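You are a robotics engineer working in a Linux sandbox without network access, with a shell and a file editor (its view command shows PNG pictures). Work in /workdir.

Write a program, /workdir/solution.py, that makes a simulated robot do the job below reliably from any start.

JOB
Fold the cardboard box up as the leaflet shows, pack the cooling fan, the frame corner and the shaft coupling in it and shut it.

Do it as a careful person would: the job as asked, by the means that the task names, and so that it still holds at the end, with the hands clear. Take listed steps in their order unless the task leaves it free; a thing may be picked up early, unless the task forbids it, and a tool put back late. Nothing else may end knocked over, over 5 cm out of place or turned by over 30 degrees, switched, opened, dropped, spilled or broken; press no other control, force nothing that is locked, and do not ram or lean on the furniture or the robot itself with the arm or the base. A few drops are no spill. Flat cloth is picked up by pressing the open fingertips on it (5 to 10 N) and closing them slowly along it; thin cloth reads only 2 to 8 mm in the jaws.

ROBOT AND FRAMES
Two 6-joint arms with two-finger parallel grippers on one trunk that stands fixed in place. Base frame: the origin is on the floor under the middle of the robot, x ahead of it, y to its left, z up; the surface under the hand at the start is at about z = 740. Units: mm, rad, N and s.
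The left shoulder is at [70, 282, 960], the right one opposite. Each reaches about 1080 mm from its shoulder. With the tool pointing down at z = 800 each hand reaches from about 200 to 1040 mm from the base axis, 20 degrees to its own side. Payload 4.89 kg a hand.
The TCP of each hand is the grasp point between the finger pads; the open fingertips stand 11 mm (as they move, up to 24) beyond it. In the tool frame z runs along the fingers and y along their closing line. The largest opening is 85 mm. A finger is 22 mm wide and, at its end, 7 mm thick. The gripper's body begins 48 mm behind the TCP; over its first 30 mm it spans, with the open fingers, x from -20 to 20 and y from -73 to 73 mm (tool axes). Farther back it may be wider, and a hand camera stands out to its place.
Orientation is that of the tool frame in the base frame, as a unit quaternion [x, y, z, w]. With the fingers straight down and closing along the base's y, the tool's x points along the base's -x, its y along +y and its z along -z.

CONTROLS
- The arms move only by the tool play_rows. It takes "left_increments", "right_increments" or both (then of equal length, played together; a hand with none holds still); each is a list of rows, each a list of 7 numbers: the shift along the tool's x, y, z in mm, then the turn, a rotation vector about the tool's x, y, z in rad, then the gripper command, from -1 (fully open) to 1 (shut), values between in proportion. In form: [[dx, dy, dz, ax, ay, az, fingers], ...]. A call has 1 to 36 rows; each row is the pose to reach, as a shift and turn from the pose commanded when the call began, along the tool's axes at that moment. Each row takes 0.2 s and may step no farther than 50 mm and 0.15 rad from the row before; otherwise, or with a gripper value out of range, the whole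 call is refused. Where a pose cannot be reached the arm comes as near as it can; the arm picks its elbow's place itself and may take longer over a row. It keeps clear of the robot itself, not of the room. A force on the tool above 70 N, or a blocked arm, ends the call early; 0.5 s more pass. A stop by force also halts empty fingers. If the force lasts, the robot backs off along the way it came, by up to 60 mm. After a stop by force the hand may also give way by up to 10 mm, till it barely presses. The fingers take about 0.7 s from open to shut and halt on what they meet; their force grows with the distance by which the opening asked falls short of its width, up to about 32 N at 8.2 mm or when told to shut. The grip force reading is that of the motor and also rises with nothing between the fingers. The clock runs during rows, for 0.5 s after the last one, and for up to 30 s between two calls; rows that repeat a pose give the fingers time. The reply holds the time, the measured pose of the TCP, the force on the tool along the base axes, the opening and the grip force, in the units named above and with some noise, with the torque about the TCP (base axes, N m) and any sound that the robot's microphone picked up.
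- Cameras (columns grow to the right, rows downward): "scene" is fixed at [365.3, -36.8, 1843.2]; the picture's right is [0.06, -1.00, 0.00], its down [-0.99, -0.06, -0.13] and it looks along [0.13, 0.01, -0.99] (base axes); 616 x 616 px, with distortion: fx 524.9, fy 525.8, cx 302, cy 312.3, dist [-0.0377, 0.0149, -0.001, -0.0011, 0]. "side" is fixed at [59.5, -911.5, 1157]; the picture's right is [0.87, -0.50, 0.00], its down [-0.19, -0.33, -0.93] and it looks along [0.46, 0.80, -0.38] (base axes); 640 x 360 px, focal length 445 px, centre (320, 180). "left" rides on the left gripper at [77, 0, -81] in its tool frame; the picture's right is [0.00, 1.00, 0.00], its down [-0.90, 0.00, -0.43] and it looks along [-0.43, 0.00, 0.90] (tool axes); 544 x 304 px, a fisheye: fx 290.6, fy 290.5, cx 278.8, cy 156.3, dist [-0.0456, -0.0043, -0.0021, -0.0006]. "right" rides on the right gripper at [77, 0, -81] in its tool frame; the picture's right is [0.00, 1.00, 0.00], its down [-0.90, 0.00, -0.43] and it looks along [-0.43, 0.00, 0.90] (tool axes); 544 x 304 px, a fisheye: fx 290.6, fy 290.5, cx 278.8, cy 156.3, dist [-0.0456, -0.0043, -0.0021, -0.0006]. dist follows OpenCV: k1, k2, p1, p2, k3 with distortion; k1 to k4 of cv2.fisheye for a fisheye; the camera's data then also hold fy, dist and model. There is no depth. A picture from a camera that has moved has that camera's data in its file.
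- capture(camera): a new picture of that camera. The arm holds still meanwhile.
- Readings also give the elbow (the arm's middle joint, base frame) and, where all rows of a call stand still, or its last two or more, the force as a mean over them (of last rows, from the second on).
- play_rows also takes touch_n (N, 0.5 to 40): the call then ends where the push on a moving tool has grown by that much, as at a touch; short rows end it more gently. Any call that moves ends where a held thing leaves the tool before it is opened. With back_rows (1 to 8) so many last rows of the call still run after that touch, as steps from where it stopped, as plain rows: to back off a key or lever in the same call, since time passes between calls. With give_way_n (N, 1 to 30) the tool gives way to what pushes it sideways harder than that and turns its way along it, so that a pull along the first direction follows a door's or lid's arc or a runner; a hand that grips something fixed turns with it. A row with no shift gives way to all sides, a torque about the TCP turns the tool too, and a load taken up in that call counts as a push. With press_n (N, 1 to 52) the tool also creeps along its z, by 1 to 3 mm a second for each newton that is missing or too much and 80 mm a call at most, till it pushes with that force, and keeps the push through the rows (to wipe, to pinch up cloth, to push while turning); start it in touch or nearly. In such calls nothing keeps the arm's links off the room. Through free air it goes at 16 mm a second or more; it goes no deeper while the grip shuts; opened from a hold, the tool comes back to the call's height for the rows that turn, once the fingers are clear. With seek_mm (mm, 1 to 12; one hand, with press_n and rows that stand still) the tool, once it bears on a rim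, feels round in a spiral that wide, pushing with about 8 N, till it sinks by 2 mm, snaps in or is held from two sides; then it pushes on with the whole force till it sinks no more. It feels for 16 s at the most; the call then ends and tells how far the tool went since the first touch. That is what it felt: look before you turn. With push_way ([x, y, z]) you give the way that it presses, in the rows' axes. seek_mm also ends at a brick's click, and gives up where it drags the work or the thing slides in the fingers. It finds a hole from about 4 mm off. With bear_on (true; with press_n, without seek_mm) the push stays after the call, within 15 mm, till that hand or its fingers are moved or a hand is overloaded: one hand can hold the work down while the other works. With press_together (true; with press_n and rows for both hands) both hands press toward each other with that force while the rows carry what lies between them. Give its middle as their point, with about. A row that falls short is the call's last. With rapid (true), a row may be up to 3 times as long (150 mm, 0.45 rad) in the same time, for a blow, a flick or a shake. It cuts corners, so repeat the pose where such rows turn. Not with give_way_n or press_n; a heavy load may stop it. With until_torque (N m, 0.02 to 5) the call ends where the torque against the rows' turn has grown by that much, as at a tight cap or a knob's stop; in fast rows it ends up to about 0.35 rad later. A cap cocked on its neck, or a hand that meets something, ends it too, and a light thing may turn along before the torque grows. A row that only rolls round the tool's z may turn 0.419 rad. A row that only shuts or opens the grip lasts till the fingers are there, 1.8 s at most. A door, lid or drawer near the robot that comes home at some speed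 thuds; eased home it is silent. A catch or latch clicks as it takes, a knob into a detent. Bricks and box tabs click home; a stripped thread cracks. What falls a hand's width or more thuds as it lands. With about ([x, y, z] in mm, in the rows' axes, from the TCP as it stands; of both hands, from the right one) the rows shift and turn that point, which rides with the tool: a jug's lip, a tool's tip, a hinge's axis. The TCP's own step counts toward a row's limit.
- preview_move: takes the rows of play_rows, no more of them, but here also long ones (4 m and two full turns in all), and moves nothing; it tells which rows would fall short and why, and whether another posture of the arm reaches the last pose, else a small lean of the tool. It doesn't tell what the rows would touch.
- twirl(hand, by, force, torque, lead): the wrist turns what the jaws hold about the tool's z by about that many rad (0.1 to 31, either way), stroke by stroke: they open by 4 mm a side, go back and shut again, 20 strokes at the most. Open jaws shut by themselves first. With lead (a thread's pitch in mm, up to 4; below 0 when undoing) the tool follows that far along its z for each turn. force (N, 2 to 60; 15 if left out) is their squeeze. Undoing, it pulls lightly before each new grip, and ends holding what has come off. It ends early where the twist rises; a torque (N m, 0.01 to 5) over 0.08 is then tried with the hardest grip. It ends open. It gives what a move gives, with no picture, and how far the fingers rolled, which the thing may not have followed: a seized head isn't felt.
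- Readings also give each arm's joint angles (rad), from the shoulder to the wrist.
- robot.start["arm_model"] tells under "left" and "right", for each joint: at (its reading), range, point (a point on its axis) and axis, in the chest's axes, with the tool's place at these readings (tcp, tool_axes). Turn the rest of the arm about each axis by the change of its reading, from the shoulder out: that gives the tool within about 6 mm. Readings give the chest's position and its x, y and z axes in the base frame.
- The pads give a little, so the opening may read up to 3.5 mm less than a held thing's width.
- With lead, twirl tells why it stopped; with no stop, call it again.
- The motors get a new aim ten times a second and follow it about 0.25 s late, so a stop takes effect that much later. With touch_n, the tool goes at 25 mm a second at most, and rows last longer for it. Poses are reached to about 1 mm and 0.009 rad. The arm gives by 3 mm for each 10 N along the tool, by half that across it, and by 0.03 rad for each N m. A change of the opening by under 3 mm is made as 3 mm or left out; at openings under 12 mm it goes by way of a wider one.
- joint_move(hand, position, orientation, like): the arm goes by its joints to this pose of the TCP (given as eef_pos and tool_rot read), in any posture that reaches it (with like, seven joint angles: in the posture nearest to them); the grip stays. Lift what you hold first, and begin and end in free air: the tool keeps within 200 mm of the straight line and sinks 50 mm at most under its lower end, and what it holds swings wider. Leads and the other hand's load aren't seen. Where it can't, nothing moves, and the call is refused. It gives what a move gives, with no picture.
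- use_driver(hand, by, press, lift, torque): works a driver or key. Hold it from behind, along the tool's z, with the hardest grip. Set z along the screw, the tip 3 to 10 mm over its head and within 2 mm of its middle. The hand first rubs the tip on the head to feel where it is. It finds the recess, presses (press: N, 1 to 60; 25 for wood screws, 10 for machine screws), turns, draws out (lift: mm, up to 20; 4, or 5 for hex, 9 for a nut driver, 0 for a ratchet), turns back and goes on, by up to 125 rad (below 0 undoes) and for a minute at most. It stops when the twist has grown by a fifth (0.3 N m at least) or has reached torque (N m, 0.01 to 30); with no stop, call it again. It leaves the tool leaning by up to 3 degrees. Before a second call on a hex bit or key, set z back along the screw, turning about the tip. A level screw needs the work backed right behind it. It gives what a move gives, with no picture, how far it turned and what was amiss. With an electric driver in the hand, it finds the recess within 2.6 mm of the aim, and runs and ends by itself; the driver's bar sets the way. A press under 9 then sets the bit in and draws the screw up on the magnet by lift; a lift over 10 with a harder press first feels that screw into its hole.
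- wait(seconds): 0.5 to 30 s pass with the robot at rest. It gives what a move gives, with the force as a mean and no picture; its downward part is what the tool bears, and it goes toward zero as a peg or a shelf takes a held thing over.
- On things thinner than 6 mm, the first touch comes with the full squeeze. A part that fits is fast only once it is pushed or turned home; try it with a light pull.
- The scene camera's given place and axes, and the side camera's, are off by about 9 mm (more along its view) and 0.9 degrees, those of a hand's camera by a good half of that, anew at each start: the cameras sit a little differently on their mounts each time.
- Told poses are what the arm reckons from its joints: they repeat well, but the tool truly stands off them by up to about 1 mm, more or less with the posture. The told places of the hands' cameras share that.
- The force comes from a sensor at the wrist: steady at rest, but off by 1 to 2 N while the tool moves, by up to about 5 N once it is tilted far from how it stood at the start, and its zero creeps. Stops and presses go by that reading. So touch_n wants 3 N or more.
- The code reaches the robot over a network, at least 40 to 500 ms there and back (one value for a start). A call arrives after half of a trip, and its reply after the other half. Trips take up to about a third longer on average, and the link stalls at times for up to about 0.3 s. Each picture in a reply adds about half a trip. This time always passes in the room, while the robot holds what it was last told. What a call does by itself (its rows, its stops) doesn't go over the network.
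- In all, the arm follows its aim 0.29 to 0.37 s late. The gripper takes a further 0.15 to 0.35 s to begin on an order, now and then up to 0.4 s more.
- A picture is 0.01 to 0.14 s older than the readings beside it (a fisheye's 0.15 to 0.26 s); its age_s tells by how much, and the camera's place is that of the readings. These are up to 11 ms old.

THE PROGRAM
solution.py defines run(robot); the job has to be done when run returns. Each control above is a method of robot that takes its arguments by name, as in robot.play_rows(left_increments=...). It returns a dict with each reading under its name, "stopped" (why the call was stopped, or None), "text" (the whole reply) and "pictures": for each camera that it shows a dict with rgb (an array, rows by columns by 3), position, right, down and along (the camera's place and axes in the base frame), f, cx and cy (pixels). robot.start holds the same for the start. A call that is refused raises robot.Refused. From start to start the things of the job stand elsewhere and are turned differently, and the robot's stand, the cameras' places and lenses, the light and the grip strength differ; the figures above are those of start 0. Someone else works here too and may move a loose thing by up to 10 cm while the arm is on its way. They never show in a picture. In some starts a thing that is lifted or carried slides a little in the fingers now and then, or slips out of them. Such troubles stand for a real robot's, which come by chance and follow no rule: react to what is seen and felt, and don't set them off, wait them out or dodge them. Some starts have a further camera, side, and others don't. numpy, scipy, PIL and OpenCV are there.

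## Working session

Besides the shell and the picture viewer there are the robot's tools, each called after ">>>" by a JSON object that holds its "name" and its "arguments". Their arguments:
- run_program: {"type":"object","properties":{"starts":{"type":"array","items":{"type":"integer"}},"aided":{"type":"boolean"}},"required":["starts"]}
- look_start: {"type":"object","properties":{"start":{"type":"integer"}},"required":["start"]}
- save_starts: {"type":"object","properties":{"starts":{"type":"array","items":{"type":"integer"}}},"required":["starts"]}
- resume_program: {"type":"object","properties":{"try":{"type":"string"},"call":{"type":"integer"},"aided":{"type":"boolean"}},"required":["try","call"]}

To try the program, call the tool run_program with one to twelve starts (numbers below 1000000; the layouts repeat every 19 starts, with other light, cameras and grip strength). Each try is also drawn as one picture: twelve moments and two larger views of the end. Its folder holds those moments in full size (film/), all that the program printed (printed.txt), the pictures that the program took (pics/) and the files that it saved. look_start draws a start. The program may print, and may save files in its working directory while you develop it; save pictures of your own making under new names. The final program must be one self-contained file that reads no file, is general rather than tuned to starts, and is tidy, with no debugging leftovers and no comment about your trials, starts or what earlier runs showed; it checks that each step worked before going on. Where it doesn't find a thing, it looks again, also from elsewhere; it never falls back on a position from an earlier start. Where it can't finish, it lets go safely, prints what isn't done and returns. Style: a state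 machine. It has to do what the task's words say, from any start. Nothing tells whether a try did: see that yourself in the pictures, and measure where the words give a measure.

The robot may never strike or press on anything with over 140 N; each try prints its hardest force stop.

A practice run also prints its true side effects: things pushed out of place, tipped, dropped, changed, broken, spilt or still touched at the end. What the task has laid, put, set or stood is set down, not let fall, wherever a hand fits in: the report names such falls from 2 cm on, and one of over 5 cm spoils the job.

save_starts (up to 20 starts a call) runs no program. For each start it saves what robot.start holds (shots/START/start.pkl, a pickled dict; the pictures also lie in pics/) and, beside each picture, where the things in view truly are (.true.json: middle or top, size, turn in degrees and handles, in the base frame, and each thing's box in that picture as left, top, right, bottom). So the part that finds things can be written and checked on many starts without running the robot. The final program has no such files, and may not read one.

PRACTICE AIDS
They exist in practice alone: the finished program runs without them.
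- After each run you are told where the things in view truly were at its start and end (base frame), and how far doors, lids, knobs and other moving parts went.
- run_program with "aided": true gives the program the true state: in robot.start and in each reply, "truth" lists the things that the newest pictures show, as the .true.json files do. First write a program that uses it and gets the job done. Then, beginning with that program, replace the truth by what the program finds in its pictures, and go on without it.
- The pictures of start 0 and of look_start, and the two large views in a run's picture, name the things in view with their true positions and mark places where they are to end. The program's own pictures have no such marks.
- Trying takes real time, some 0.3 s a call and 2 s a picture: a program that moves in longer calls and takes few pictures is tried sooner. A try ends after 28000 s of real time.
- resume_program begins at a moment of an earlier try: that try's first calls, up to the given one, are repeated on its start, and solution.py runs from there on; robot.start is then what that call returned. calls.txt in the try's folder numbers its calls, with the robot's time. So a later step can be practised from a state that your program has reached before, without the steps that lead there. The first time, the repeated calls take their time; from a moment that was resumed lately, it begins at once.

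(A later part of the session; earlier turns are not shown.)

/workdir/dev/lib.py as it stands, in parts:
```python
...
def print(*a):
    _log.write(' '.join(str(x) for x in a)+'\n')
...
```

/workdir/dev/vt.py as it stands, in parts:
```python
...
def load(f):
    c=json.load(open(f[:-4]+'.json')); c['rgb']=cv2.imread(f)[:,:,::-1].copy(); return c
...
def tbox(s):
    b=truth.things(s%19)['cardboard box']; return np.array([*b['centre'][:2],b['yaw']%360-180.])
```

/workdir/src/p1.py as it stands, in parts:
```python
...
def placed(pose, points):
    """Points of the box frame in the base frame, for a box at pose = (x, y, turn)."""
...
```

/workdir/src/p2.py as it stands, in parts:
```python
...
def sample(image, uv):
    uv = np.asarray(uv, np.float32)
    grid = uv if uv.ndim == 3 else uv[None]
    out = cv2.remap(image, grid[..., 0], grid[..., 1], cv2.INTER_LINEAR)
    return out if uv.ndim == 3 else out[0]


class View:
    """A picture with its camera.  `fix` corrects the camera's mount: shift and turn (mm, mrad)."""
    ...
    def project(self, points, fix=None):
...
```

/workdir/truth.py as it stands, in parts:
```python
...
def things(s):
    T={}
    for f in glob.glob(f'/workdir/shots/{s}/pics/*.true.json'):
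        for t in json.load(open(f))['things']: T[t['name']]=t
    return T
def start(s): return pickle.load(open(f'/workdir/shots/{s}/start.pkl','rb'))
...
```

View /workdir/tmp/a.png

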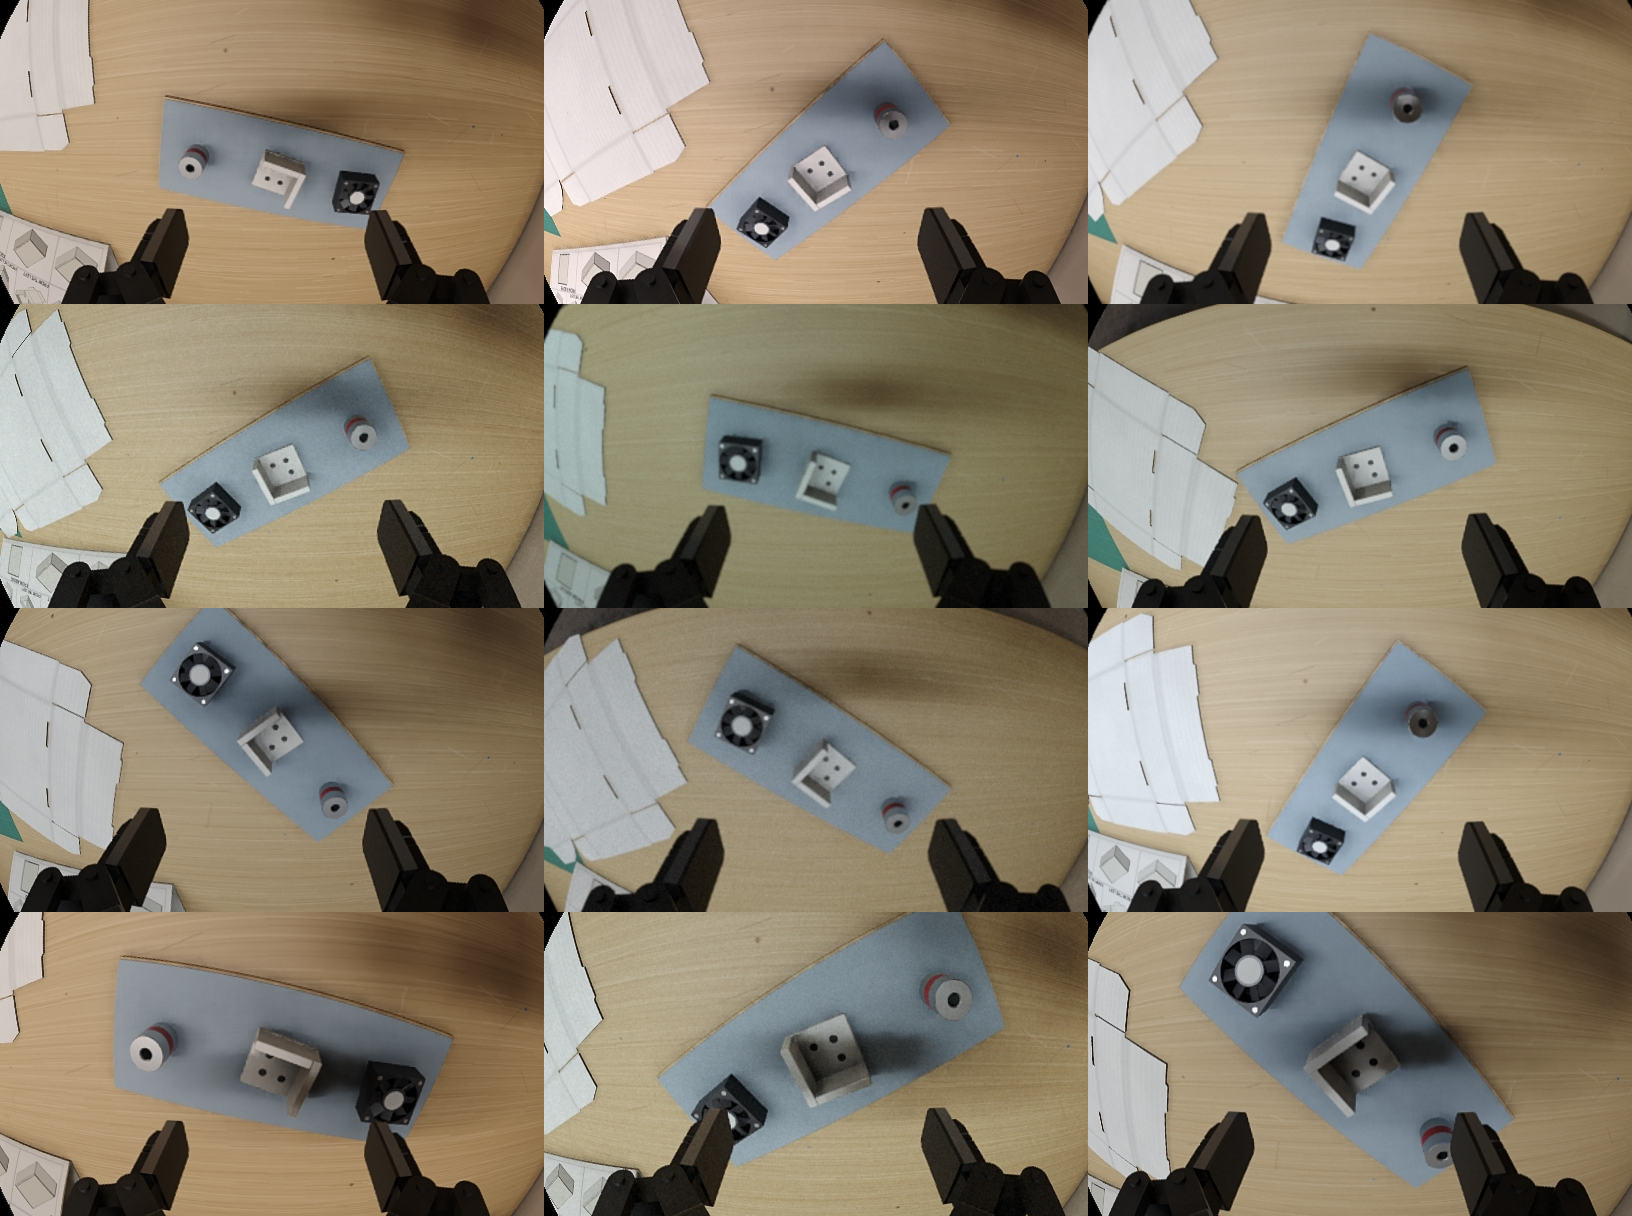

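```bash
cd /workdir; cat runs/*/log.txt runs/*/printed.txt | grep '>>' | sed 's/[0-9.-]\+/N/g' | cut -c1-330 | sort | uniq -c | sort -rn | head -24; sed -n '/^def run/,$p' runs/011_start18/solution.py | head -20; head -12 runs/011_start18/log.txt runs/011_start18/printed.txt | cut -c1-220; grep -h 'nearwing\|^near ' runs/024_start5/log.txt | cut -c1-170 | head -14
```

```text
     22    >> stops so far: N, the hardest at N N
     15    >> stopped in row N (right hand): touch
      6    >> the left forearm leant on something, up to N N
      5    >> stopped in row N (right hand): the held thing left the tool; the commanded pose is now the measured one
      5    >> right hand out of reach, approached as far as the arm can: row N (row N: the arm would meet the robot's body; short by N mm and N rad)
      4    >> stopped in row N (left hand): touch
      3    >> the left forearm leant on something, up to N N | stopped in row N (left hand): the arm was blocked (forearm on something outside); the commanded pose is now the measured one
      3    >> stops so far: N, the hardest at N N | stopped in row N (left hand): the force on the tool passed its limit at N N (the readings are from after the stop); the commanded pose is now the measured one
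      3    >> left hand out of reach, approached as far as the arm can: row N (row N: the arm would meet the other arm; short by N mm and N rad) | the right upper arm leant on something, up to N N
      3    >> left hand out of reach, approached as far as the arm can: row N (row N: the arm would meet the other arm; short by N mm and N rad)
      2    >> left hand out of reach, approached as far as the arm can: row N (row N: the arm would meet the robot's body; short by N mm and N rad) | stops so far: N, the hardest at N N
      2    >> left hand out of reach, approached as far as the arm can: row N (row N: the arm would meet the robot's body; short by N mm and N rad)
      1    >> the right upper arm leant on something, up to N N | stopped in row N (right hand): the arm was blocked (upper arm on the other arm); the commanded pose is now the measured one
      1    >> the right upper arm leant on something, up to N N | stopped in row N (right hand): the arm was blocked (hand on something outside); the commanded pose is now the measured one
      1    >> the right upper arm leant on something, up to N N
      1    >> the left forearm leant on something, up to N N | stopped in row N (left hand): the arm was blocked; the commanded pose is now the measured one
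      1    >> stopped in row N (right hand): the force on the tool changed by as much as was asked; the commanded pose now lies on the row's line, as far along as the tool got
      1    >> stopped in row N (left hand): the force on the tool passed its limit at N N (the readings are from after the stop); the commanded pose is now the measured one
      1    >> left hand out of reach, approached as far as the arm can: row N (row N: the arm would meet the robot's body; short by N mm and N rad) | the right upper arm leant on something, up to N N | stopped in row N (right hand): the arm was blocked (upper arm on the other arm); the commanded pose is now the measured one
      1    >> heard: click, click
def run(robot):
    A=Arms(robot); x,y,th=truthbox(A); A.setbox(x,y,th)
    goal={472:(460,-190,0),412:(355,-150,0),459:(440,-290,0)}[int(x)]
    A.play(left=[([0,330,230],DOWN,30)],right=[([0,0,230],DOWN,85),([0,0,20],DOWN,85),([0,0,8],DOWN,85,2)],step=40)
    A.go('right',None,n=5,press_n=15); A.show('pressed'); z=A.tip('right')[2]
    A.setbox(*goal)
    A.play(right=[([0,0,z],DOWN,85)],step=10,press_n=15); A.show('dragged')
    A.play(right=[([0,0,30],DOWN,85),([0,-30,60],holdR('right'),0)])
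    A.cap('scene'); A.setbox(*truthbox(A))
    near=Panel(A,'left','right side',-XX,96.5,55.5,YY*20,CROSS['left'])
    far=Panel(A,'right','left side',XX,96.5,55.5,-YY*20,CROSS['right'])
    A.play(right=[([0,-50,30],holdR('right'),0),([0,-50,10],None,0,2)],left=[near.pose(62,110,8)],step=45)
    press(A,'right'); A.show('held')
    near.crease(); near.fold(165)
    A.play(left=[([-60,80,100],holdR('left',15)@rot('z',45),0),([0,50,90],holdR('left'),0),([0,50,10],None,0,3)],right=[([0,-50,40],None,0),([60,-80,100],holdR('right',20),30),far.pose(62,100,8)],step=40)
    press(A,'left'); A.show('held')
    far.crease(); far.fold(165)
    A.cap('scene','side'); A.setbox(*truthbox(A))
    ear(A,'right',1,-1); ear(A,'right',-1,-1)
    A.cap('scene','side')
==> runs/011_start18/log.txt <==
5s pressed L [ -0.4 330.2 230. ] F[ 0.4 -0.2  0.8] w30 R [-0.5  0.4  2.5] F[-3.6 -0.8 14.4] w86 {} ([412.0, -149.0, 741.0], -172.0, 0)
7s dragged L [ 10.8 327.9 230. ] F[ 0.4 -0.4  1. ] w30 R [ 3.4 -0.6 -0.3] F[ 5.2 -0.1 11.5] w88 {} ([367.0, -150.0, 741.0], -173.0, 0)
   >> stopped in row 3 (right hand): the held thing left the tool; the commanded pose is now the measured one
14s held L [-143.3   20.4  111.5] F[ 0.8 -0.2  0.2] w30 R [  0.5 -50.2   3.8] F[-2.8  2.7 44.8] w0 {} ([366.0, -150.0, 741.0], -173.0, 0)
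   >> left hand out of reach, approached as far as the arm can: row 2 (row 2: the arm would meet the robot's body; short by 4.0 mm and 0.0 rad)
19s pre L [-121.4   20.2   24.4] F[ 0.5  0.3 -0.4] w30 R [  0.6 -50.2   3.8] F[-2.8  2.5 44.9] w0 {} ([366.0, -150.0, 741.0], -173.0, 0)
21s lifted edge 45.0 L [-114.3   20.4   50.2] F[ 0.2 -0.4  0.4] w30 R [  0.6 -50.2   3.8] F[-2.7  2.7 44.3] w0 {} ([366.0, -150.0, 741.0], -173.0, 0)
   >> left hand out of reach, approached as far as the arm can: row 3 (row 3: the arm would meet the robot's body; short by 9.0 mm and 0.07 rad)
23s back L [-146.    20.3   28.8] F[ 0.9 -0.   0. ] w30 R [  0.6 -50.2   3.8] F[-2.3  2.4 44.6] w0 {} ([366.0, -150.0, 741.0], -173.0, 0)
26s at 90 L [-81.5  20.2  52.6] F[-0.4  0.2  1.1] w30 R [  0.6 -50.2   3.8] F[-2.8  2.2 44.6] w0 {} ([366.0, -150.0, 741.0], -173.0, 0)
29s at 165 L [-39.9  19.9  18.1] F[-1.  -0.6  1.3] w30 R [  0.7 -50.3   3.8] F[-2.4  2.2 44.6] w0 {} ([366.0, -150.0, 741.0], -173.0, 0)
32s off L [-91.2  20.2  97. ] F[-0.3 -0.4  1.1] w30 R [  0.7 -50.4   3.8] F[-2.4  2.1 44.6] w0 {} ([366.0, -150.0, 741.0], -173.0, 0)

==> runs/011_start18/printed.txt <==
near -300 500 left  : row 4 (row 4: other arm; short by 2.0 mm and 0.052 rad 
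near -230 450 left  : row 4 (row 4: other arm; short by 2.0 mm and 0.07 rad 
near -160 410 left  : row 4 (row 4: robot's body; short by 2.0 mm and 0.087 rad 
near -100 410 left  : row 4 (row 4: robot's body; short by 2.0 mm and 0.087 rad 
near -50 410 left  : row 4 (row 4: robot's body; short by 2.0 mm and 0.087 rad 
near 0 410 left  : row 4 (row 4: robot's body; short by 2.0 mm and 0.087 rad 
near 50 410 left  : row 4 (row 4: robot's body; short by 2.0 mm and 0.087 rad 
nearwing -300 540 right  : row 4 (row 4: robot's body; short by 2.0 mm and 0.052 rad 
nearwing -230 560 right  : row 4 (row 4: robot's body; short by 2.0 mm and 0.052 rad 
nearwing -160 560 right  : row 4 (row 4: robot's body; short by 2.0 mm and 0.052 rad 
nearwing -100 540 right  : row 4 (row 4: robot's body; short by 3.0 mm and 0.087 rad 
nearwing -50 520 right  : row 4 (row 4: robot's body; short by 2.0 mm and 0.087 rad 
nearwing 0 490 right  : row 4 (row 4: robot's body; short by 2.0 mm and 0.052 rad 
nearwing 50 430 right  : row 4 (row 4: robot's body; short by 2.0 mm and 0.052 rad 
```

```bash
cd /workdir; grep -v '>>' runs/023_start5/log.txt | cut -c1-260 | sed 's/  */ /g'
```

```text
470 -88 0.4457874298095703 dict_keys(['stopped', 'text', 'every row is in reach', 'truth', 'pictures']) every row is in reach
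420 -50 0.5444164276123047 dict_keys(['stopped', 'text', 'every row is in reach', 'truth', 'pictures']) every row is in reach
380 -200 0.46674084663391113 dict_keys(['stopped', 'text', 'left hand would fall short', 'truth', 'pictures']) left hand would fall short: row 3, 4 (row 3: the arm would meet the robot's body; short by 13.0 mm and 0.0 rad; another posture of the arm reaches th
2.5
```

```bash
cd /workdir; grep -v '>>' runs/022_start5/log.txt | sed "s/  */ /g; s/'//g" | cut -c1-250; echo; grep -v '>>' runs/015_start5/log.txt | sed "s/  */ /g; s/'//g" | cut -c1-230 | grep -E 'off|gripped|turned|at 90|lifted' | head -24
```

```text
#1 336s at 90 L [ 1. -170.3 5.8] F[-1.8 4.4 46.1] w0 R [ 35.6 -276.1 38.8] F[ 0.7 -2.7 -1. ] w30 {lid flap: 90.0, left lid wing: 96.8, left back ear: 85.4, right back ear: 85.7, right lid wing: 96.2, left side: 89.6, right side: 89.6, inner wall: 88.
#2 339s at 105 L [ 1.1 -170.3 5.8] F[-1.6 4.3 46.2] w0 R [ 35.6 -266.8 38.2] F[-1.1 -2.8 0.4] w30 {lid flap: 103.5} ([571.0, -89.0, 742.0], -180.0, 0)
#3 341s off L [ 1.1 -170.3 5.8] F[-1.2 3.8 45.9] w0 R [ 35.1 -289.4 90.2] F[-0.6 0.8 0. ] w30 {lid flap: 54.6} ([571.0, -89.0, 742.0], -180.0, 0)
#5 349s grip wall L [-47.2 78.3 35.2] F[ 0. -1. 0.6] w10 R [ 89.5 -256.1 69.4] F[-1.5 0.3 0.6] w40 {inner wall: 89.9, left front ear: 89.6} ([570.0, -89.0, 742.0], -180.0, 0)
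#6 352s wing gripped L [-47.2 78.4 35.2] F[-0.4 -0.4 0.5] w10 R [ 90.3 -221.3 19.5] F[-0.7 0.3 0.4] w3 {left lid wing: 89.9} ([570.0, -89.0, 742.0], 180.0, 0)
#7 360s raised L [-47.5 78.9 35. ] F[-1.6 1.8 0.5] w10 R [ 91.3 -58.7 141.1] F[ 1.8 -3.1 0.4] w3 {lid: 2.1, left back ear: 90.0, right back ear: 90.0, back wall: 90.4} ([570.0, -88.0, 742.0], -180.0, 0)
#9 366s released L [-47.4 78.3 35.5] F[ 0.2 -0.6 0.7] w10 R [ 89.8 -167. 163. ] F[-1.1 0.3 0.1] w40 {lid: 0.2, right back ear: 86.0, left back ear: 85.9, back wall: 40.0} ([570.0, -89.0, 742.0], 180.0, 0)
#10 372s behind L [ 0.8 93.5 42.8] F[ 1.3 -0.2 1. ] w60 R [ 0.3 -184.5 55.1] F[-1.2 -0.4 0.4] w0 {wall top: 89.1, back wall: 39.3} ([570.0, -89.0, 741.0], 180.0, 0)
#12 376s back up L [ 0.9 94. 42.9] F[1.5 2.5 0.2] w61 R [ 2. -44.4 104.8] F[-1.5 -2.7 1.1] w0 {lid: 37.8, back wall: 90.5, left back ear: 90.1, right back ear: 90.1} ([570.0, -88.0, 743.0], -180.0, 1)
#13 379s cup L [ 0.9 93.2 43.2] F[1.4 1.6 0.9] w60 R [ 1.4 -63.6 68.9] F[-1.4 -0.3 2.7] w72 {lid: 39.8} ([570.0, -88.0, 741.0], -180.0, 0)
#14 381s cup 58 L [ 0.8 93.4 43.2] F[1.5 2. 0.9] w60 R [ 1.4 -58.9 63.2] F[-1.7 -1. 2. ] w69 {lid: 55.3} ([570.0, -88.0, 741.0], -180.0, 0)
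#17 385s at flap L [ 0.6 89.9 137.1] F[ 1. -0.1 0.6] w60 R [ 1.4 -58.8 63.1] F[-1.3 0.1 2.3] w69 {lid: 54.4, front wall: 89.5} ([570.0, -86.0, 741.0], -180.0, 0)
#20 389s flap (60, 75) L [ 0.9 81.8 110.5] F[1.3 0.5 1.6] w60 R [ 1.2 -58.2 62.2] F[-1. 0. 0.8] w69 {lid flap: 77.0, lid: 58.5} ([570.0, -88.0, 741.0], -180.0, 0)
#22 394s flap (63, 105) L [ 0.4 72.3 94.9] F[1.8 2.7 2.2] w61 R [ 0.6 -58.3 60.5] F[-1.4 -2.3 0. ] w68 {lid flap: 95.7, back wall: 84.8, lid: 68.2, left back ear: 89.3, right back ear: 89.3} ([569.0, -87.0, 741.0], 180.0, 0)
#24 397s flap (69, 112) L [ 0.3 72.9 81.1] F[0.7 3.1 1.6] w61 R [ -0.2 -57.3 58.3] F[-1.1 -2.6 1.1] w67 {lid flap: 101.1, back wall: 85.6, lid: 72.6} ([569.0, -88.0, 741.0], 180.0, 0)
#26 401s flap (77, 109) L [ 0.1 76.8 63.4] F[2.4 3.5 0.8] w60 R [ 0.4 -56.4 55.4] F[-1.8 -3.3 2.9] w64 {lid flap: 99.3, back wall: 86.5, lid: 78.6, right lid wing: 95.4} ([569.0, -88.0, 741.0], 180.0, 0)
#28 404s flap let go L [-0.1 99.1 69.7] F[ 2.1 -0.4 0.7] w60 R [ 0.2 -55.8 55.1] F[-0.5 0.6 3. ] w64 {lid flap: 93.4} ([569.0, -87.0, 741.0], 180.0, 0)
#29 406s cup 91 L [-0.1 99.2 69.7] F[ 1.9 -0.6 0.8] w60 R [ -0.2 -54.7 48.8] F[-1.5 -0.5 2.1] w60 {back wall: 87.6, lid: 90.8, lid flap: 88.7} ([569.0, -86.0, 741.0], 180.0, 0)
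#31 409s let go L [-0.1 99.2 69.6] F[ 2. -0.5 0.8] w60 R [ -0.2 -62.3 55.4] F[-1.2 0.6 0.3] w80 {} ([569.0, -86.0, 741.0], 180.0, 0)
#32 416s later L [-0.1 99.2 69.6] F[ 2.2 -0.5 0.8] w60 R [ -0.2 -62.3 55.4] F[-1.3 0.5 0.2] w80 {} ([569.0, -86.0, 741.0], 180.0, 0)
#34 416s end L [-0.1 99.2 69.6] F[ 2.2 -0.5 0.8] w60 R [ -0.2 -62.3 55.4] F[-1.3 0.5 0.2] w80 {} ([569.0, -86.0, 741.0], 180.0, 0)

#13 211s lifted edge 55.2 L [-127. -198.7 94.3] F[ 0.6 -0. 0.4] w30 R [ 30.1 -269.1 3.9] F[-4.3 4.1 24.3] w0 {} ([471.0, -188.0, 742.0], 174.0, 0)
#15 213s at 90 L [-127. -198.7 94.3] F[0.4 0. 0.3] w30 R [ 30.1 -269.1 3.9] F[-4.2 3.9 24.4] w0 {} ([471.0, -188.0, 742.0], 174.0, 0)
#17 221s off L [ -92.3 -229.4 89.8] F[ 0.3 0. -0.2] w30 R [ 30.3 -269.2 3.9] F[-3.9 3.8 24.6] w0 {} ([471.0, -188.0, 742.0], 174.0, 0)
#24 239s lifted edge 50.8 L [ -7.7 -169.4 5.7] F[-6. 5.5 45.4] w0 R [ 115.4 -230.4 26.9] F[12.1 -0.9 3. ] w32 {left lid wing: 32.3} ([471.0, -189.0, 742.0], 174.0, 0)
#26 245s at 90 L [ -7.6 -169.5 5.7] F[-5.7 5.1 45.3] w0 R [ 73.4 -230. 33.4] F[-0.5 0.1 0.2] w30 {left lid wing: 6.9} ([471.0, -189.0, 742.0], 174.0, 0)
#28 252s off L [ -7.5 -169.6 5.7] F[-5.3 4.8 44.9] w0 R [ 87.8 -229.7 88.6] F[-0.7 -0.1 -0.2] w30 {} ([471.0, -189.0, 742.0], 174.0, 0)
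#34 266s lifted edge 49.2 L [ -6.9 -169.4 5.4] F[-4. 5.7 45.2] w0 R [ 35.3 -311. 27.5] F[ -1.4 -12.1 3.7] w32 {lid flap: 32.1} ([471.0, -189.0, 742.0], 175.0, 0)
#36 272s at 90 L [ -6.8 -169.6 5.5] F[-3.8 5.4 45.2] w0 R [ 35.2 -273.1 38.7] F[-0.7 -2.8 -1.3] w30 {lid flap: 92.8} ([471.0, -189.0, 742.0], 175.0, 0)
#38 279s off L [ -6.7 -169.5 5.7] F[-3.4 4.8 44.8] w0 R [ 34.2 -286.2 89.5] F[-0.6 0.4 -0.4] w30 {lid flap: 96.8} ([471.0, -189.0, 742.0], 175.0, 0)
```

```bash
cd /workdir; for r in 016 017 018; do grep -v '>>' runs/${r}_start5/log.txt | sed "s/  */ /g; s/'//g; s/R \[.*\] w[0-9]* //" | cut -c1-170 | head -16; done
```

```text
#1 198s above L [ 0.6 77.2 64.5] F[-0.1 -0.4 0.6] w0 {wall top: 72.5, inner wall: 106.5, front wall: 89.8, left back ear: 85.6, right back ear: 85.9, left front ear: 89.6
#2 201s press 8 L [-0.3 76.7 58.6] F[-2.7 0. 8.5] w0 {wall top: 80.8, inner wall: 98.4} ([471.0, -188.0, 741.0], 174.0, 0)
{back wall: 0.3, wall top: 80.8, inner wall: 98.4, front wall: 89.6}
#3 204s press 16 L [-0.3 76.4 58.4] F[-3.4 -0.4 15.4] w0 {} ([471.0, -188.0, 741.0], 174.0, 0)
{back wall: 0.3, wall top: 80.9, inner wall: 98.3, front wall: 89.9}
#4 206s press 25 L [ 0.3 75.5 57.9] F[-5.4 0.4 25.2] w0 {wall top: 84.9, inner wall: 94.3, front wall: 90.5, left front ear: 90.7, right front ear: 90.7} ([471.0, -188.0,
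{back wall: 0.3, wall top: 84.9, inner wall: 94.3, front wall: 90.5}
#5 209s press 35 L [ 0.4 75.1 57.2] F[-7.4 2. 34. ] w0 {wall top: 89.9, inner wall: 89.3, left side: 89.3, right side: 89.3} ([472.0, -188.0, 741.0], 174.0, 0)
{back wall: 0.3, wall top: 89.9, inner wall: 89.3, front wall: 90.5}
#6 212s press 45 L [ 0.6 75.1 56.8] F[-9.4 3.6 44. ] w0 {wall top: 93.6, inner wall: 85.6} ([472.0, -188.0, 741.0], 174.0, 0)
{back wall: 0.3, wall top: 93.6, inner wall: 85.6, front wall: 90.5}
#8 216s off L [-0.9 78.9 59.3] F[ 0.8 -0.1 0. ] w0 {front wall: 89.5, right front ear: 89.6, left front ear: 89.6} ([472.0, -188.0, 741.0], 174.0, 0)
{back wall: 0.3, wall top: 94.0, inner wall: 85.3, front wall: 89.5}
#1 221s grip wall L [ 0.5 77.9 34.6] F[ 0.3 -0.3 0.6] w10 {wall top: 93.9, front wall: 89.6, inner wall: 86.6, left front ear: 89.6, right front ear: 89.6, left side: 89.
#2 226s moved L [ -0. 78.3 100.1] F[ 0.2 -0.1 -0.2] w36 {wall top: 92.3} ([469.0, -88.0, 742.0], 180.0, 0)
#5 233s held L [ -0. -169.8 5.7] F[-4. 5. 44.5] w0 {right back ear: 85.9} ([470.0, -88.0, 741.0], 180.0, 0)
#8 239s pre L [ 0.1 -169.9 5.7] F[-3.7 4.7 44.9] w0 {} ([470.0, -89.0, 742.0], 180.0, 0)
#9 242s lifted edge 41.4 L [ 0. -169.9 5.7] F[-4.1 5.3 46.8] w0 {} ([470.0, -89.0, 741.0], 180.0, 0)
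#10 243s back L [ 0.1 -169.9 5.7] F[-3.5 4.9 46.3] w0 {} ([470.0, -89.0, 742.0], 180.0, 0)
#11 245s at 90 L [ 0.1 -170. 5.7] F[-3.9 5.1 46.6] w0 {} ([470.0, -89.0, 742.0], 180.0, 0)
#12 249s at 176 L [ 0.2 -170. 5.7] F[-3.2 5.2 46.4] w0 {} ([470.0, -89.0, 742.0], 180.0, 0)
#13 252s off L [ 0.2 -170.1 5.7] F[-3.2 5. 46.1] w0 {} ([470.0, -89.0, 742.0], 180.0, 0)
#17 260s pre L [ 0.3 -170.2 5.7] F[-3.6 4.8 47. ] w0 {left lid wing: 3.3} ([470.0, -89.0, 742.0], 180.0, 0)
#18 263s lifted edge 49.6 L [ 0.3 -170.3 5.7] F[-3.2 4.2 46.6] w0 {left lid wing: 36.1} ([470.0, -89.0, 742.0], 180.0, 0)
#19 265s back L [ 0.3 -170.3 5.7] F[-3.2 3.7 46.4] w0 {left lid wing: 13.4} ([470.0, -89.0, 742.0], 180.0, 0)
#20 269s at 90 L [ 0.3 -170.3 5.7] F[-2.8 3.9 46.7] w0 {left lid wing: 95.6} ([470.0, -89.0, 742.0], 180.0, 0)
#21 274s at 176 L [ 0.3 -170.3 5.4] F[-2.8 3.7 46.4] w0 {left lid wing: 172.0} ([470.0, -89.0, 742.0], 180.0, 0)
#22 276s off L [ 0.3 -170.3 5.4] F[-2.6 3.7 46.8] w0 {left lid wing: 96.9} ([470.0, -89.0, 742.0], 180.0, 0)
#26 286s pre L [ 0.7 -170. 5.4] F[-2.2 4.8 46.6] w0 {} ([470.0, -89.0, 742.0], 180.0, 0)
#2 312s held L [-131. -234. 69.7] F[-0.4 -0.2 0.6] w30 {left lid wing: 96.9, lid flap: 103.3, left back ear: 85.5, right back ear: 85.8, left side: 89.6, right side: 89.6
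#5 318s pre L [-114.8 -231.5 3.1] F[-0.4 -0.2 0.3] w30 {lid flap: 146.3, wall top: 92.2} ([524.0, -121.0, 742.0], 169.0, 0)
#6 321s lifted edge 42.9 L [-107. -232.1 27.4] F[ 0.1 -0.3 0.4] w30 {} ([524.0, -121.0, 742.0], 169.0, 0)
#7 322s back L [-130.3 -232.3 20.7] F[ 0.1 -0.3 0.3] w30 {} ([524.0, -121.0, 742.0], 169.0, 0)
#8 324s at 90 L [-130.7 -231.9 20.1] F[ 0.2 -0.2 0.6] w30 {} ([524.0, -121.0, 742.0], 169.0, 0)
#9 328s at 176 L [ -39.1 -232.3 6.4] F[-0.1 -0.4 0.2] w30 {lid flap: 147.4} ([524.0, -121.0, 742.0], 169.0, 0)
#10 331s off L [ -92.1 -232.3 90.4] F[ 0.1 0. -0.1] w30 {} ([524.0, -121.0, 742.0], 169.0, 0)
#12 339s held L [-73.4 108.1 41.7] F[2.4 0.5 1.1] w0 {right front ear: 89.6, left lid wing: 86.4, front wall: 89.5, lid flap: 98.7} ([526.0, -129.0, 741.0], 171.0, 0)
#13 342s wing gripped L [-73.4 108.4 26.5] F[1.8 0.2 1.3] w0 {left lid wing: 89.9} ([523.0, -130.0, 741.0], 171.0, 0)
#14 345s raised 45 L [-73.4 108.4 26.5] F[2. 0.1 1.2] w0 {lid: 25.1, back wall: 11.8} ([525.0, -117.0, 752.0], 171.0, 8)
#15 349s raised 80 L [-73.8 108.8 26.5] F[0.7 2. 1. ] w0 {left lid wing: 86.8, wall top: 91.2, inner wall: 88.1, lid: 34.1, back wall: 41.9} ([522.0, -106.0, 749.0], 175.
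#16 352s raised 92 L [-73.6 108.6 26.5] F[1.5 1.3 1.3] w0 {left lid wing: 85.7, left back ear: 87.3, back wall: 55.0} ([519.0, -104.0, 746.0], 176.0, 3)
#17 357s dwelt L [-73.6 108.6 26.5] F[1.3 1.3 1. ] w0 {} ([519.0, -104.0, 746.0], 176.0, 3)
#19 362s released L [-73.5 108.4 26.6] F[2.2 0.6 1.3] w0 {left lid wing: 88.2, lid: 12.5, left back ear: 85.6} ([522.0, -119.0, 741.0], 172.0, 0)
#21 362s end L [-73.5 108.4 26.6] F[2.2 0.6 1.3] w0 {} ([522.0, -119.0, 741.0], 172.0, 0)
```

```bash
cd /workdir; for r in 012 013 014; do cat runs/${r}_start5/log.txt | grep -v '>>' | sed "s/  */ /g; s/'//g" | python3 -c "
import sys,re
for l in sys.stdin:
    m=re.match(r'(#\d+ )?(\d+s .*?) L \[(.*?)\] F\[(.*?)\] w(\d+) R \[(.*?)\] F\[(.*?)\] w(\d+) (\{.*\})',l)
    if m and m[9]!='{}': print(m[2],'| L',m[4],'w'+m[5],'R',m[7],'w'+m[8],m[9][:110])
" | head -34; echo; done; sed "s/  */ /g; s/'//g" runs/015_start5/log.txt | head -4 | cut -c1-300
```

```text
16s lifted edge 56.4 | L -11.1 1.3 1.4 w32 R -2.1 1.6 44.3 w0 {right side: 28.5}
19s back | L  0.3 -0.5 0.6 w30 R -2.2 1.7 45.1 w0 {right side: 8.7}
23s at 90 | L -3.6 -1.2 -0.5 w31 R -1.8 1.6 44.6 w0 {right side: 90.0}
27s at 165 | L -3.8 -0.6 8.3 w31 R -1.4 1.6 44.4 w0 {right side: 158.0, right front ear: -68.2, right back ear: -68.2}
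30s off | L  0.1 0.2 -0.3 w30 R -1.8 1.4 44.9 w0 {right side: 85.1, right front ear: -33.1, right back ear: -33.0}
45s lifted edge 58.0 | L -8.2 3.8 47.1 w0 R 10.6 0.6 1.7 w32 {left side: 28.8}
47s back | L -7. 3.6 46.4 w0 R -0.2 -1.4 3.6 w30 {left side: 8.9}
51s at 90 | L -7.1 3.8 46.7 w0 R  3.2 -1.1 -0.4 w30 {left side: 92.2}
56s at 165 | L -6.9 3.1 46.5 w0 R  5.9 -1.8 8.4 w31 {left side: 158.3, left back ear: -69.2, left front ear: -69.2}
59s off | L -6.2 3.2 46.5 w0 R -0.4 -0.2 0.3 w30 {left side: 85.3, left front ear: -33.8, left back ear: -33.8}
66s gripped | L  7.9 0.4 19.8 w0 R -0.3 2.4 0.5 w3 {left back ear: -22.2, left side: 89.1}
74s turned | L  4.9 1.7 20.1 w0 R  0.2 -5.2 0.4 w3 {left back ear: 156.6}
78s off | L  4.6 1.8 20.1 w0 R -0.6 -0.3 0.  w25 {left back ear: 85.7, left side: 85.8}
84s gripped | L  4.4 1.8 20.4 w0 R -0.7 3. 0.2 w3 {right back ear: -21.3, right side: 90.9}
91s turned | L  4.2 0.1 20.4 w0 R 1.1 1.9 0.5 w3 {right back ear: 157.8, right side: 90.1}
96s off | L  4.7 0.5 19.8 w0 R -0.7 -0.1 0.1 w25 {right back ear: 86.0, right side: 85.6}
108s gripped | L  4.6 -2.4 -0.1 w3 R -4.4 1.9 21.4 w0 {left front ear: -21.5, left side: 90.4}
115s turned | L 1.9 7.8 2.2 w3 R -6.1 -3.9 20.7 w0 {left front ear: 156.1}
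120s off | L 0.1 0.1 0.2 w25 R -5.5 -2.6 20.8 w0 {left front ear: 85.1, left side: 86.3}
127s gripped | L  1.9 -2.2 1.  w3 R -5. -1.9 20.9 w0 {right front ear: -20.9, right side: 89.3}
134s turned | L  5.7 -8.5 1.8 w3 R -4.5 2.4 21.2 w0 {right front ear: 158.8}
139s off | L -0.1 -0.2 0.  w25 R -4.3 2.5 20.8 w0 {right front ear: 86.7, right side: 86.1}

145s held | L  0.3 -0.4 0.5 w30 R -7.6 2.4 40.2 w0 {left back ear: 85.6, right back ear: 86.0, left side: 86.2, right side: 86.1, right front ear: 86.7, left fro
154s lifted edge 58.6 | L 1. 8.7 3.3 w31 R -6.3 0.1 39.4 w0 {inner wall: 17.7, wall top: 25.4, front wall: 1.2}
157s back | L 1.4 0.2 0.5 w30 R -6.5 -0.2 40.  w0 {inner wall: 3.3, wall top: 7.9, front wall: -0.0}
160s chain 1 | L 0.9 2.8 0.2 w30 R -6.3 0.1 40.  w0 {inner wall: 10.4, wall top: 18.3, front wall: 8.7}
163s chain up | L 0.5 1.7 0.4 w30 R -5.7 0.6 39.8 w0 {front wall: 79.5, left side: 85.4, right front ear: 88.2, left front ear: 88.2}
165s chain over | L 1.3 2.4 3.7 w30 R -5.7 0.6 39.8 w0 {inner wall: 17.5, wall top: 56.3, front wall: 90.7, right front ear: 93.9, left front ear: 94.2}
168s released | L  0.3 -0.3 0.1 w30 R -5.7 0.1 39.8 w0 {inner wall: 5.9, wall top: 26.9, front wall: 46.6, left front ear: 85.1, right front ear: 86.7}
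174s peg 1 | L 2.2 1.3 1.7 w60 R -5.1 0.5 39.7 w0 {wall top: 38.4, inner wall: 8.6, front wall: 89.0, right front ear: 89.6, left front ear: 90.1}
176s peg 2 | L 1.3 1.5 5.  w61 R -5. 0. 39.6 w0 {wall top: 58.4, inner wall: 14.2, front wall: 90.7, left front ear: 95.3, right front ear: 94.9}
178s peg 3 | L 1.4 7.7 2.1 w36 R -5.1 -0.5 39.7 w0 {wall top: 73.2, right front ear: 97.8, left front ear: 97.7, left side: 86.4}
181s peg 4 | L 1.3 6.8 6.7 w34 R -4.7 -0.5 39.1 w0 {inner wall: 59.4, wall top: 85.4, left front ear: 92.7, right front ear: 92.7, left side: 88.9, right side: 8
185s peg 5 | L -0.4 -1.8 6.9 w22 R -4.5 -0.3 39.1 w0 {inner wall: 68.0, wall top: 93.5, front wall: 88.9, left front ear: 89.5, right front ear: 89.5}
188s peg 6 | L  1.6 -0.1 11.1 w20 R -4.5 -0.4 39.1 w0 {wall top: 88.5, inner wall: 75.1}
191s open | L -0.5 -1.3 2.3 w41 R -4.5 0.1 39.4 w0 {inner wall: 69.1, front wall: 88.2, wall top: 84.4}

181s start | L 1.3 6.8 6.7 w34 R -4.7 -0.5 39.1 w0 {inner wall: 59.4, wall top: 85.4, front wall: 90.5, left front ear: 92.7, left back ear: 85.6, right front ea
184s low | L -0.6 12.3 10.1 w34 R -4.5 -0.9 38.7 w0 {inner wall: 61.6, wall top: 89.2}
187s pinch | L  3.2 9.5 -3.3 w10 R -5.1 -2. 39.5 w0 {inner wall: 109.5, wall top: 70.6, left front ear: 89.8, right front ear: 89.8}
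192s open | L  0. -0.1 0.1 w30 R -4.6 -1.6 39.2 w0 {inner wall: 106.7, front wall: 89.8, wall top: 72.2}

#1 186s pinch L [-0.3 77.7 11.9] F[ 3.8 9.4 -5.1] w10 R [ 1.4 -46.7 3.7] F[-4.7 -2.1 39.7] w0 {inner wall: 109.1, front wall: 90.0, wall top: 71.0, left front ear: 89.6, right front ear: 89.6, left back ear: 85.6, right back ear: 85.9, left side: 88.4, right side: 88.4} ([471.0, -187.0, 741.0], 174.
#2 188s down L [-0.2 77.4 11.9] F[-1.2 14.2 11.8] w10 R [ 1.4 -46.9 3.6] F[-4.1 -2.6 38.6] w0 {} ([471.0, -188.0, 741.0], 174.0, 0)
#3 193s open L [-0.9 74.3 8.6] F[0.3 0.1 0.8] w30 R [ 1.5 -46.9 3.7] F[-4.3 -1.9 39. ] w0 {inner wall: 106.6, wall top: 72.4} ([471.0, -188.0, 741.0], 174.0, 0)
#4 195s up L [ -0.7 75.1 100.6] F[ 0.9 -0.2 0. ] w30 R [ 1.5 -46.9 3.7] F[-4.2 -1.9 39. ] w0 {} ([471.0, -188.0, 741.0], 174.0, 0)
```

```bash
cd /workdir; cat > tmp/m.py <<'E'
from dev.vt import *
exec(open('src/p1.py').read()+open('src/p2.py').read())
np.set_printoptions(precision=2,suppress=True,linewidth=200)
print({k:(v if k!='joints' else v[:2]) for k,v in truth.start(0)['arm_model']['left'].items()}, [k for k in truth.start(0)])
for s in (0,1,2,3,4,6,7,8,9,10):
    T=truth.things(s); b=T['spares board']; bp=(*b['centre'][:2],b['yaw']); out=[]
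    for f in sorted(glob.glob(f'runs/025_start{s}/pics/0[01]*_left.png'))[1:]+sorted(glob.glob(f'runs/025_start{s}/pics/00[4-9]*_right.png'))[::2]:
        v=View('left',load(f),np.zeros(6)); raw=v.data['rgb'].astype(np.float32)
        def col(P):
            c=sample(raw,v.project(P)); c=c[c.max(1)>50]; return np.median(c,0) if len(c)>3 else np.full(3,np.nan)
        card=col(placed(tbox(s),[(x,y,3) for x in range(-70,71,20) for y in (100,150,170,180)])); bd=col(placed(bp,[(x,y,8) for x in(-42,42) for y in range(-110,111,20)]))
        out.append(f"{f[-9:-4]} card {card[1]:.0f} {card[[0,2]]/card[1]} bd {bd[1]:.0f} {bd[[0,2]]/bd[1]}")
    print(s,' | '.join(out))
E
python3 tmp/m.py 2>&1 | cut -c1-900
```

```text
{'at': [-0.0761, 0.34243, 0.0, 1.57568, 1.91847, 1.57045, -0.0761], 'range': [[-2.96706, 2.96706], [-1.65806, 1.95477], [0.0, 0.0], [0.03491, 2.86234], [-1.15192, 4.76475], [-2.96706, 2.96706], [-3.05433, 3.05433]], 'point': [[60.0, 420.0, 0.0], [70.5, 282.4, 0.0], [70.5, 282.4, 0.0], [202.8, 423.9, 400.3], [570.3, 451.8, 266.9], [580.0, 325.2, 266.9], [679.7, 332.8, 167.0]], 'axis': [[0.0, 0.0, -1.0], [-0.0759, 0.9971, 0.0], [0.0, 0.0, 0.0], [-0.0759, 0.9971, 0.0], [0.0759, -0.9971, 0.0], [0.9971, 0.0759, 0.0004], [-0.0004, 0.0003, 1.0]], 'slides': [False, False, False, False, False, False, False], 'tcp': [679.8, 332.7, 24.9], 'tool_axes': [[-1.0, 0.0002, -0.0004], [0.0002, 1.0, -0.0003], [0.0004, -0.0003, -1.0]]} ['stopped', 'text', 'time_s', 'left_eef_pos', 'left_tool_rot', 'left_contact_force', 'left_wrist_torque', 'left_width', 'left_grip_force', 'left_joint angles', 'left_elbow', '
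0 _left card 188 [1.04 0.97] bd 150 [0.97 1.03] | _left card 199 [1.04 0.97] bd 142 [0.96 1.04] | _left card 199 [1.04 0.97] bd 122 [0.95 1.05] | right card 165 [1.04 1.  ] bd nan [nan nan] | right card 172 [1.03 0.99] bd 133 [0.95 1.05]
1 _left card 214 [1.04 0.99] bd 177 [0.97 1.07] | _left card 209 [1.05 1.  ] bd 158 [0.95 1.07] | _left card 201 [1.04 1.  ] bd 133 [0.95 1.09] | right card 185 [0.97 1.01] bd nan [nan nan] | right card 186 [0.97 1.01] bd 149 [0.9  1.06]
2 _left card 186 [1. 1.] bd 166 [0.92 1.07] | _left card 206 [1.   1.01] bd 158 [0.92 1.08] | _left card nan [nan nan] bd 142 [0.9  1.08] | right card 166 [0.98 1.02] bd nan [nan nan] | right card 156 [0.99 1.02] bd 132 [0.91 1.06]
3 _left card 167 [0.97 0.99] bd 151 [0.9  1.05] | _left card 205 [0.97 0.99] bd 161 [0.89 1.05] | _left card 204 [0.96 0.99] bd 144 [0.89 1.07] | right card 200 [0.99 1.  ] bd nan [nan nan] | right card 161 [1. 1.] bd 130 [0.99 0.99]
4 _left card 193 [0.9  0.99] bd 143 [0.85 1.07] | _left card 182 [0.91 0.99] bd 129 [0.83 1.06] | _left card nan [nan nan] bd 133 [0.84 1.06] | right card 199 [1.   0.97] bd nan [nan nan] | right card 192 [1.   0.97] bd 143 [0.92 1.04]
6 _left card 200 [0.97 1.  ] bd 155 [0.88 1.06] | _left card 199 [0.97 1.  ] bd 153 [0.89 1.06] | _left card 211 [0.97 1.  ] bd 140 [0.87 1.07] | right card 180 [0.93 1.02] bd nan [nan nan] | right card 193 [0.93 1.01] bd 144 [0.86 1.08]
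Traceback (most recent call last):
  File "/workdir/tmp/m.py", line 6, in <module>
    T=truth.things(s); b=T['spares board']; bp=(*b['centre'][:2],b['yaw']); out=[]
                         ~^^^^^^^^^^^^^^^^
KeyError: 'spares board'
```

```bash
cd /workdir; cat > tmp/m.py <<'E'
from dev.vt import *
exec(open('src/p1.py').read()+open('src/p2.py').read())
rows=[]
for s in (0,2,3,4,7):
    fs=sorted(glob.glob(f'runs/025_start{s}/pics/0[01]*_left.png'))[1:]
    raw=load(fs[0])['rgb'].astype(np.float32); least=cv2.blur(raw,(5,5)).min(2); tint=np.median(raw[least>=np.percentile(least,96)],0)
    row=[]
    for f in fs[1:]:
        rgb=cv2.GaussianBlur(load(f)['rgb'].astype(np.float32),(0,0),1)/tint+.02
        c=np.log(rgb[...,2]/rgb[...,0]); im=cv2.applyColorMap(np.clip(128-c*500,0,255).astype(np.uint8),cv2.COLORMAP_JET)
        row+= [np.clip(rgb[:,:,::-1]*230,0,255).astype(np.uint8)[30:270,80:480],im[30:270,80:480]]
    rows.append(np.hstack(row))
cv2.imwrite('tmp/a.png',np.vstack(rows))
E
python3 tmp/m.py && echo ok
```

```text
ok
```

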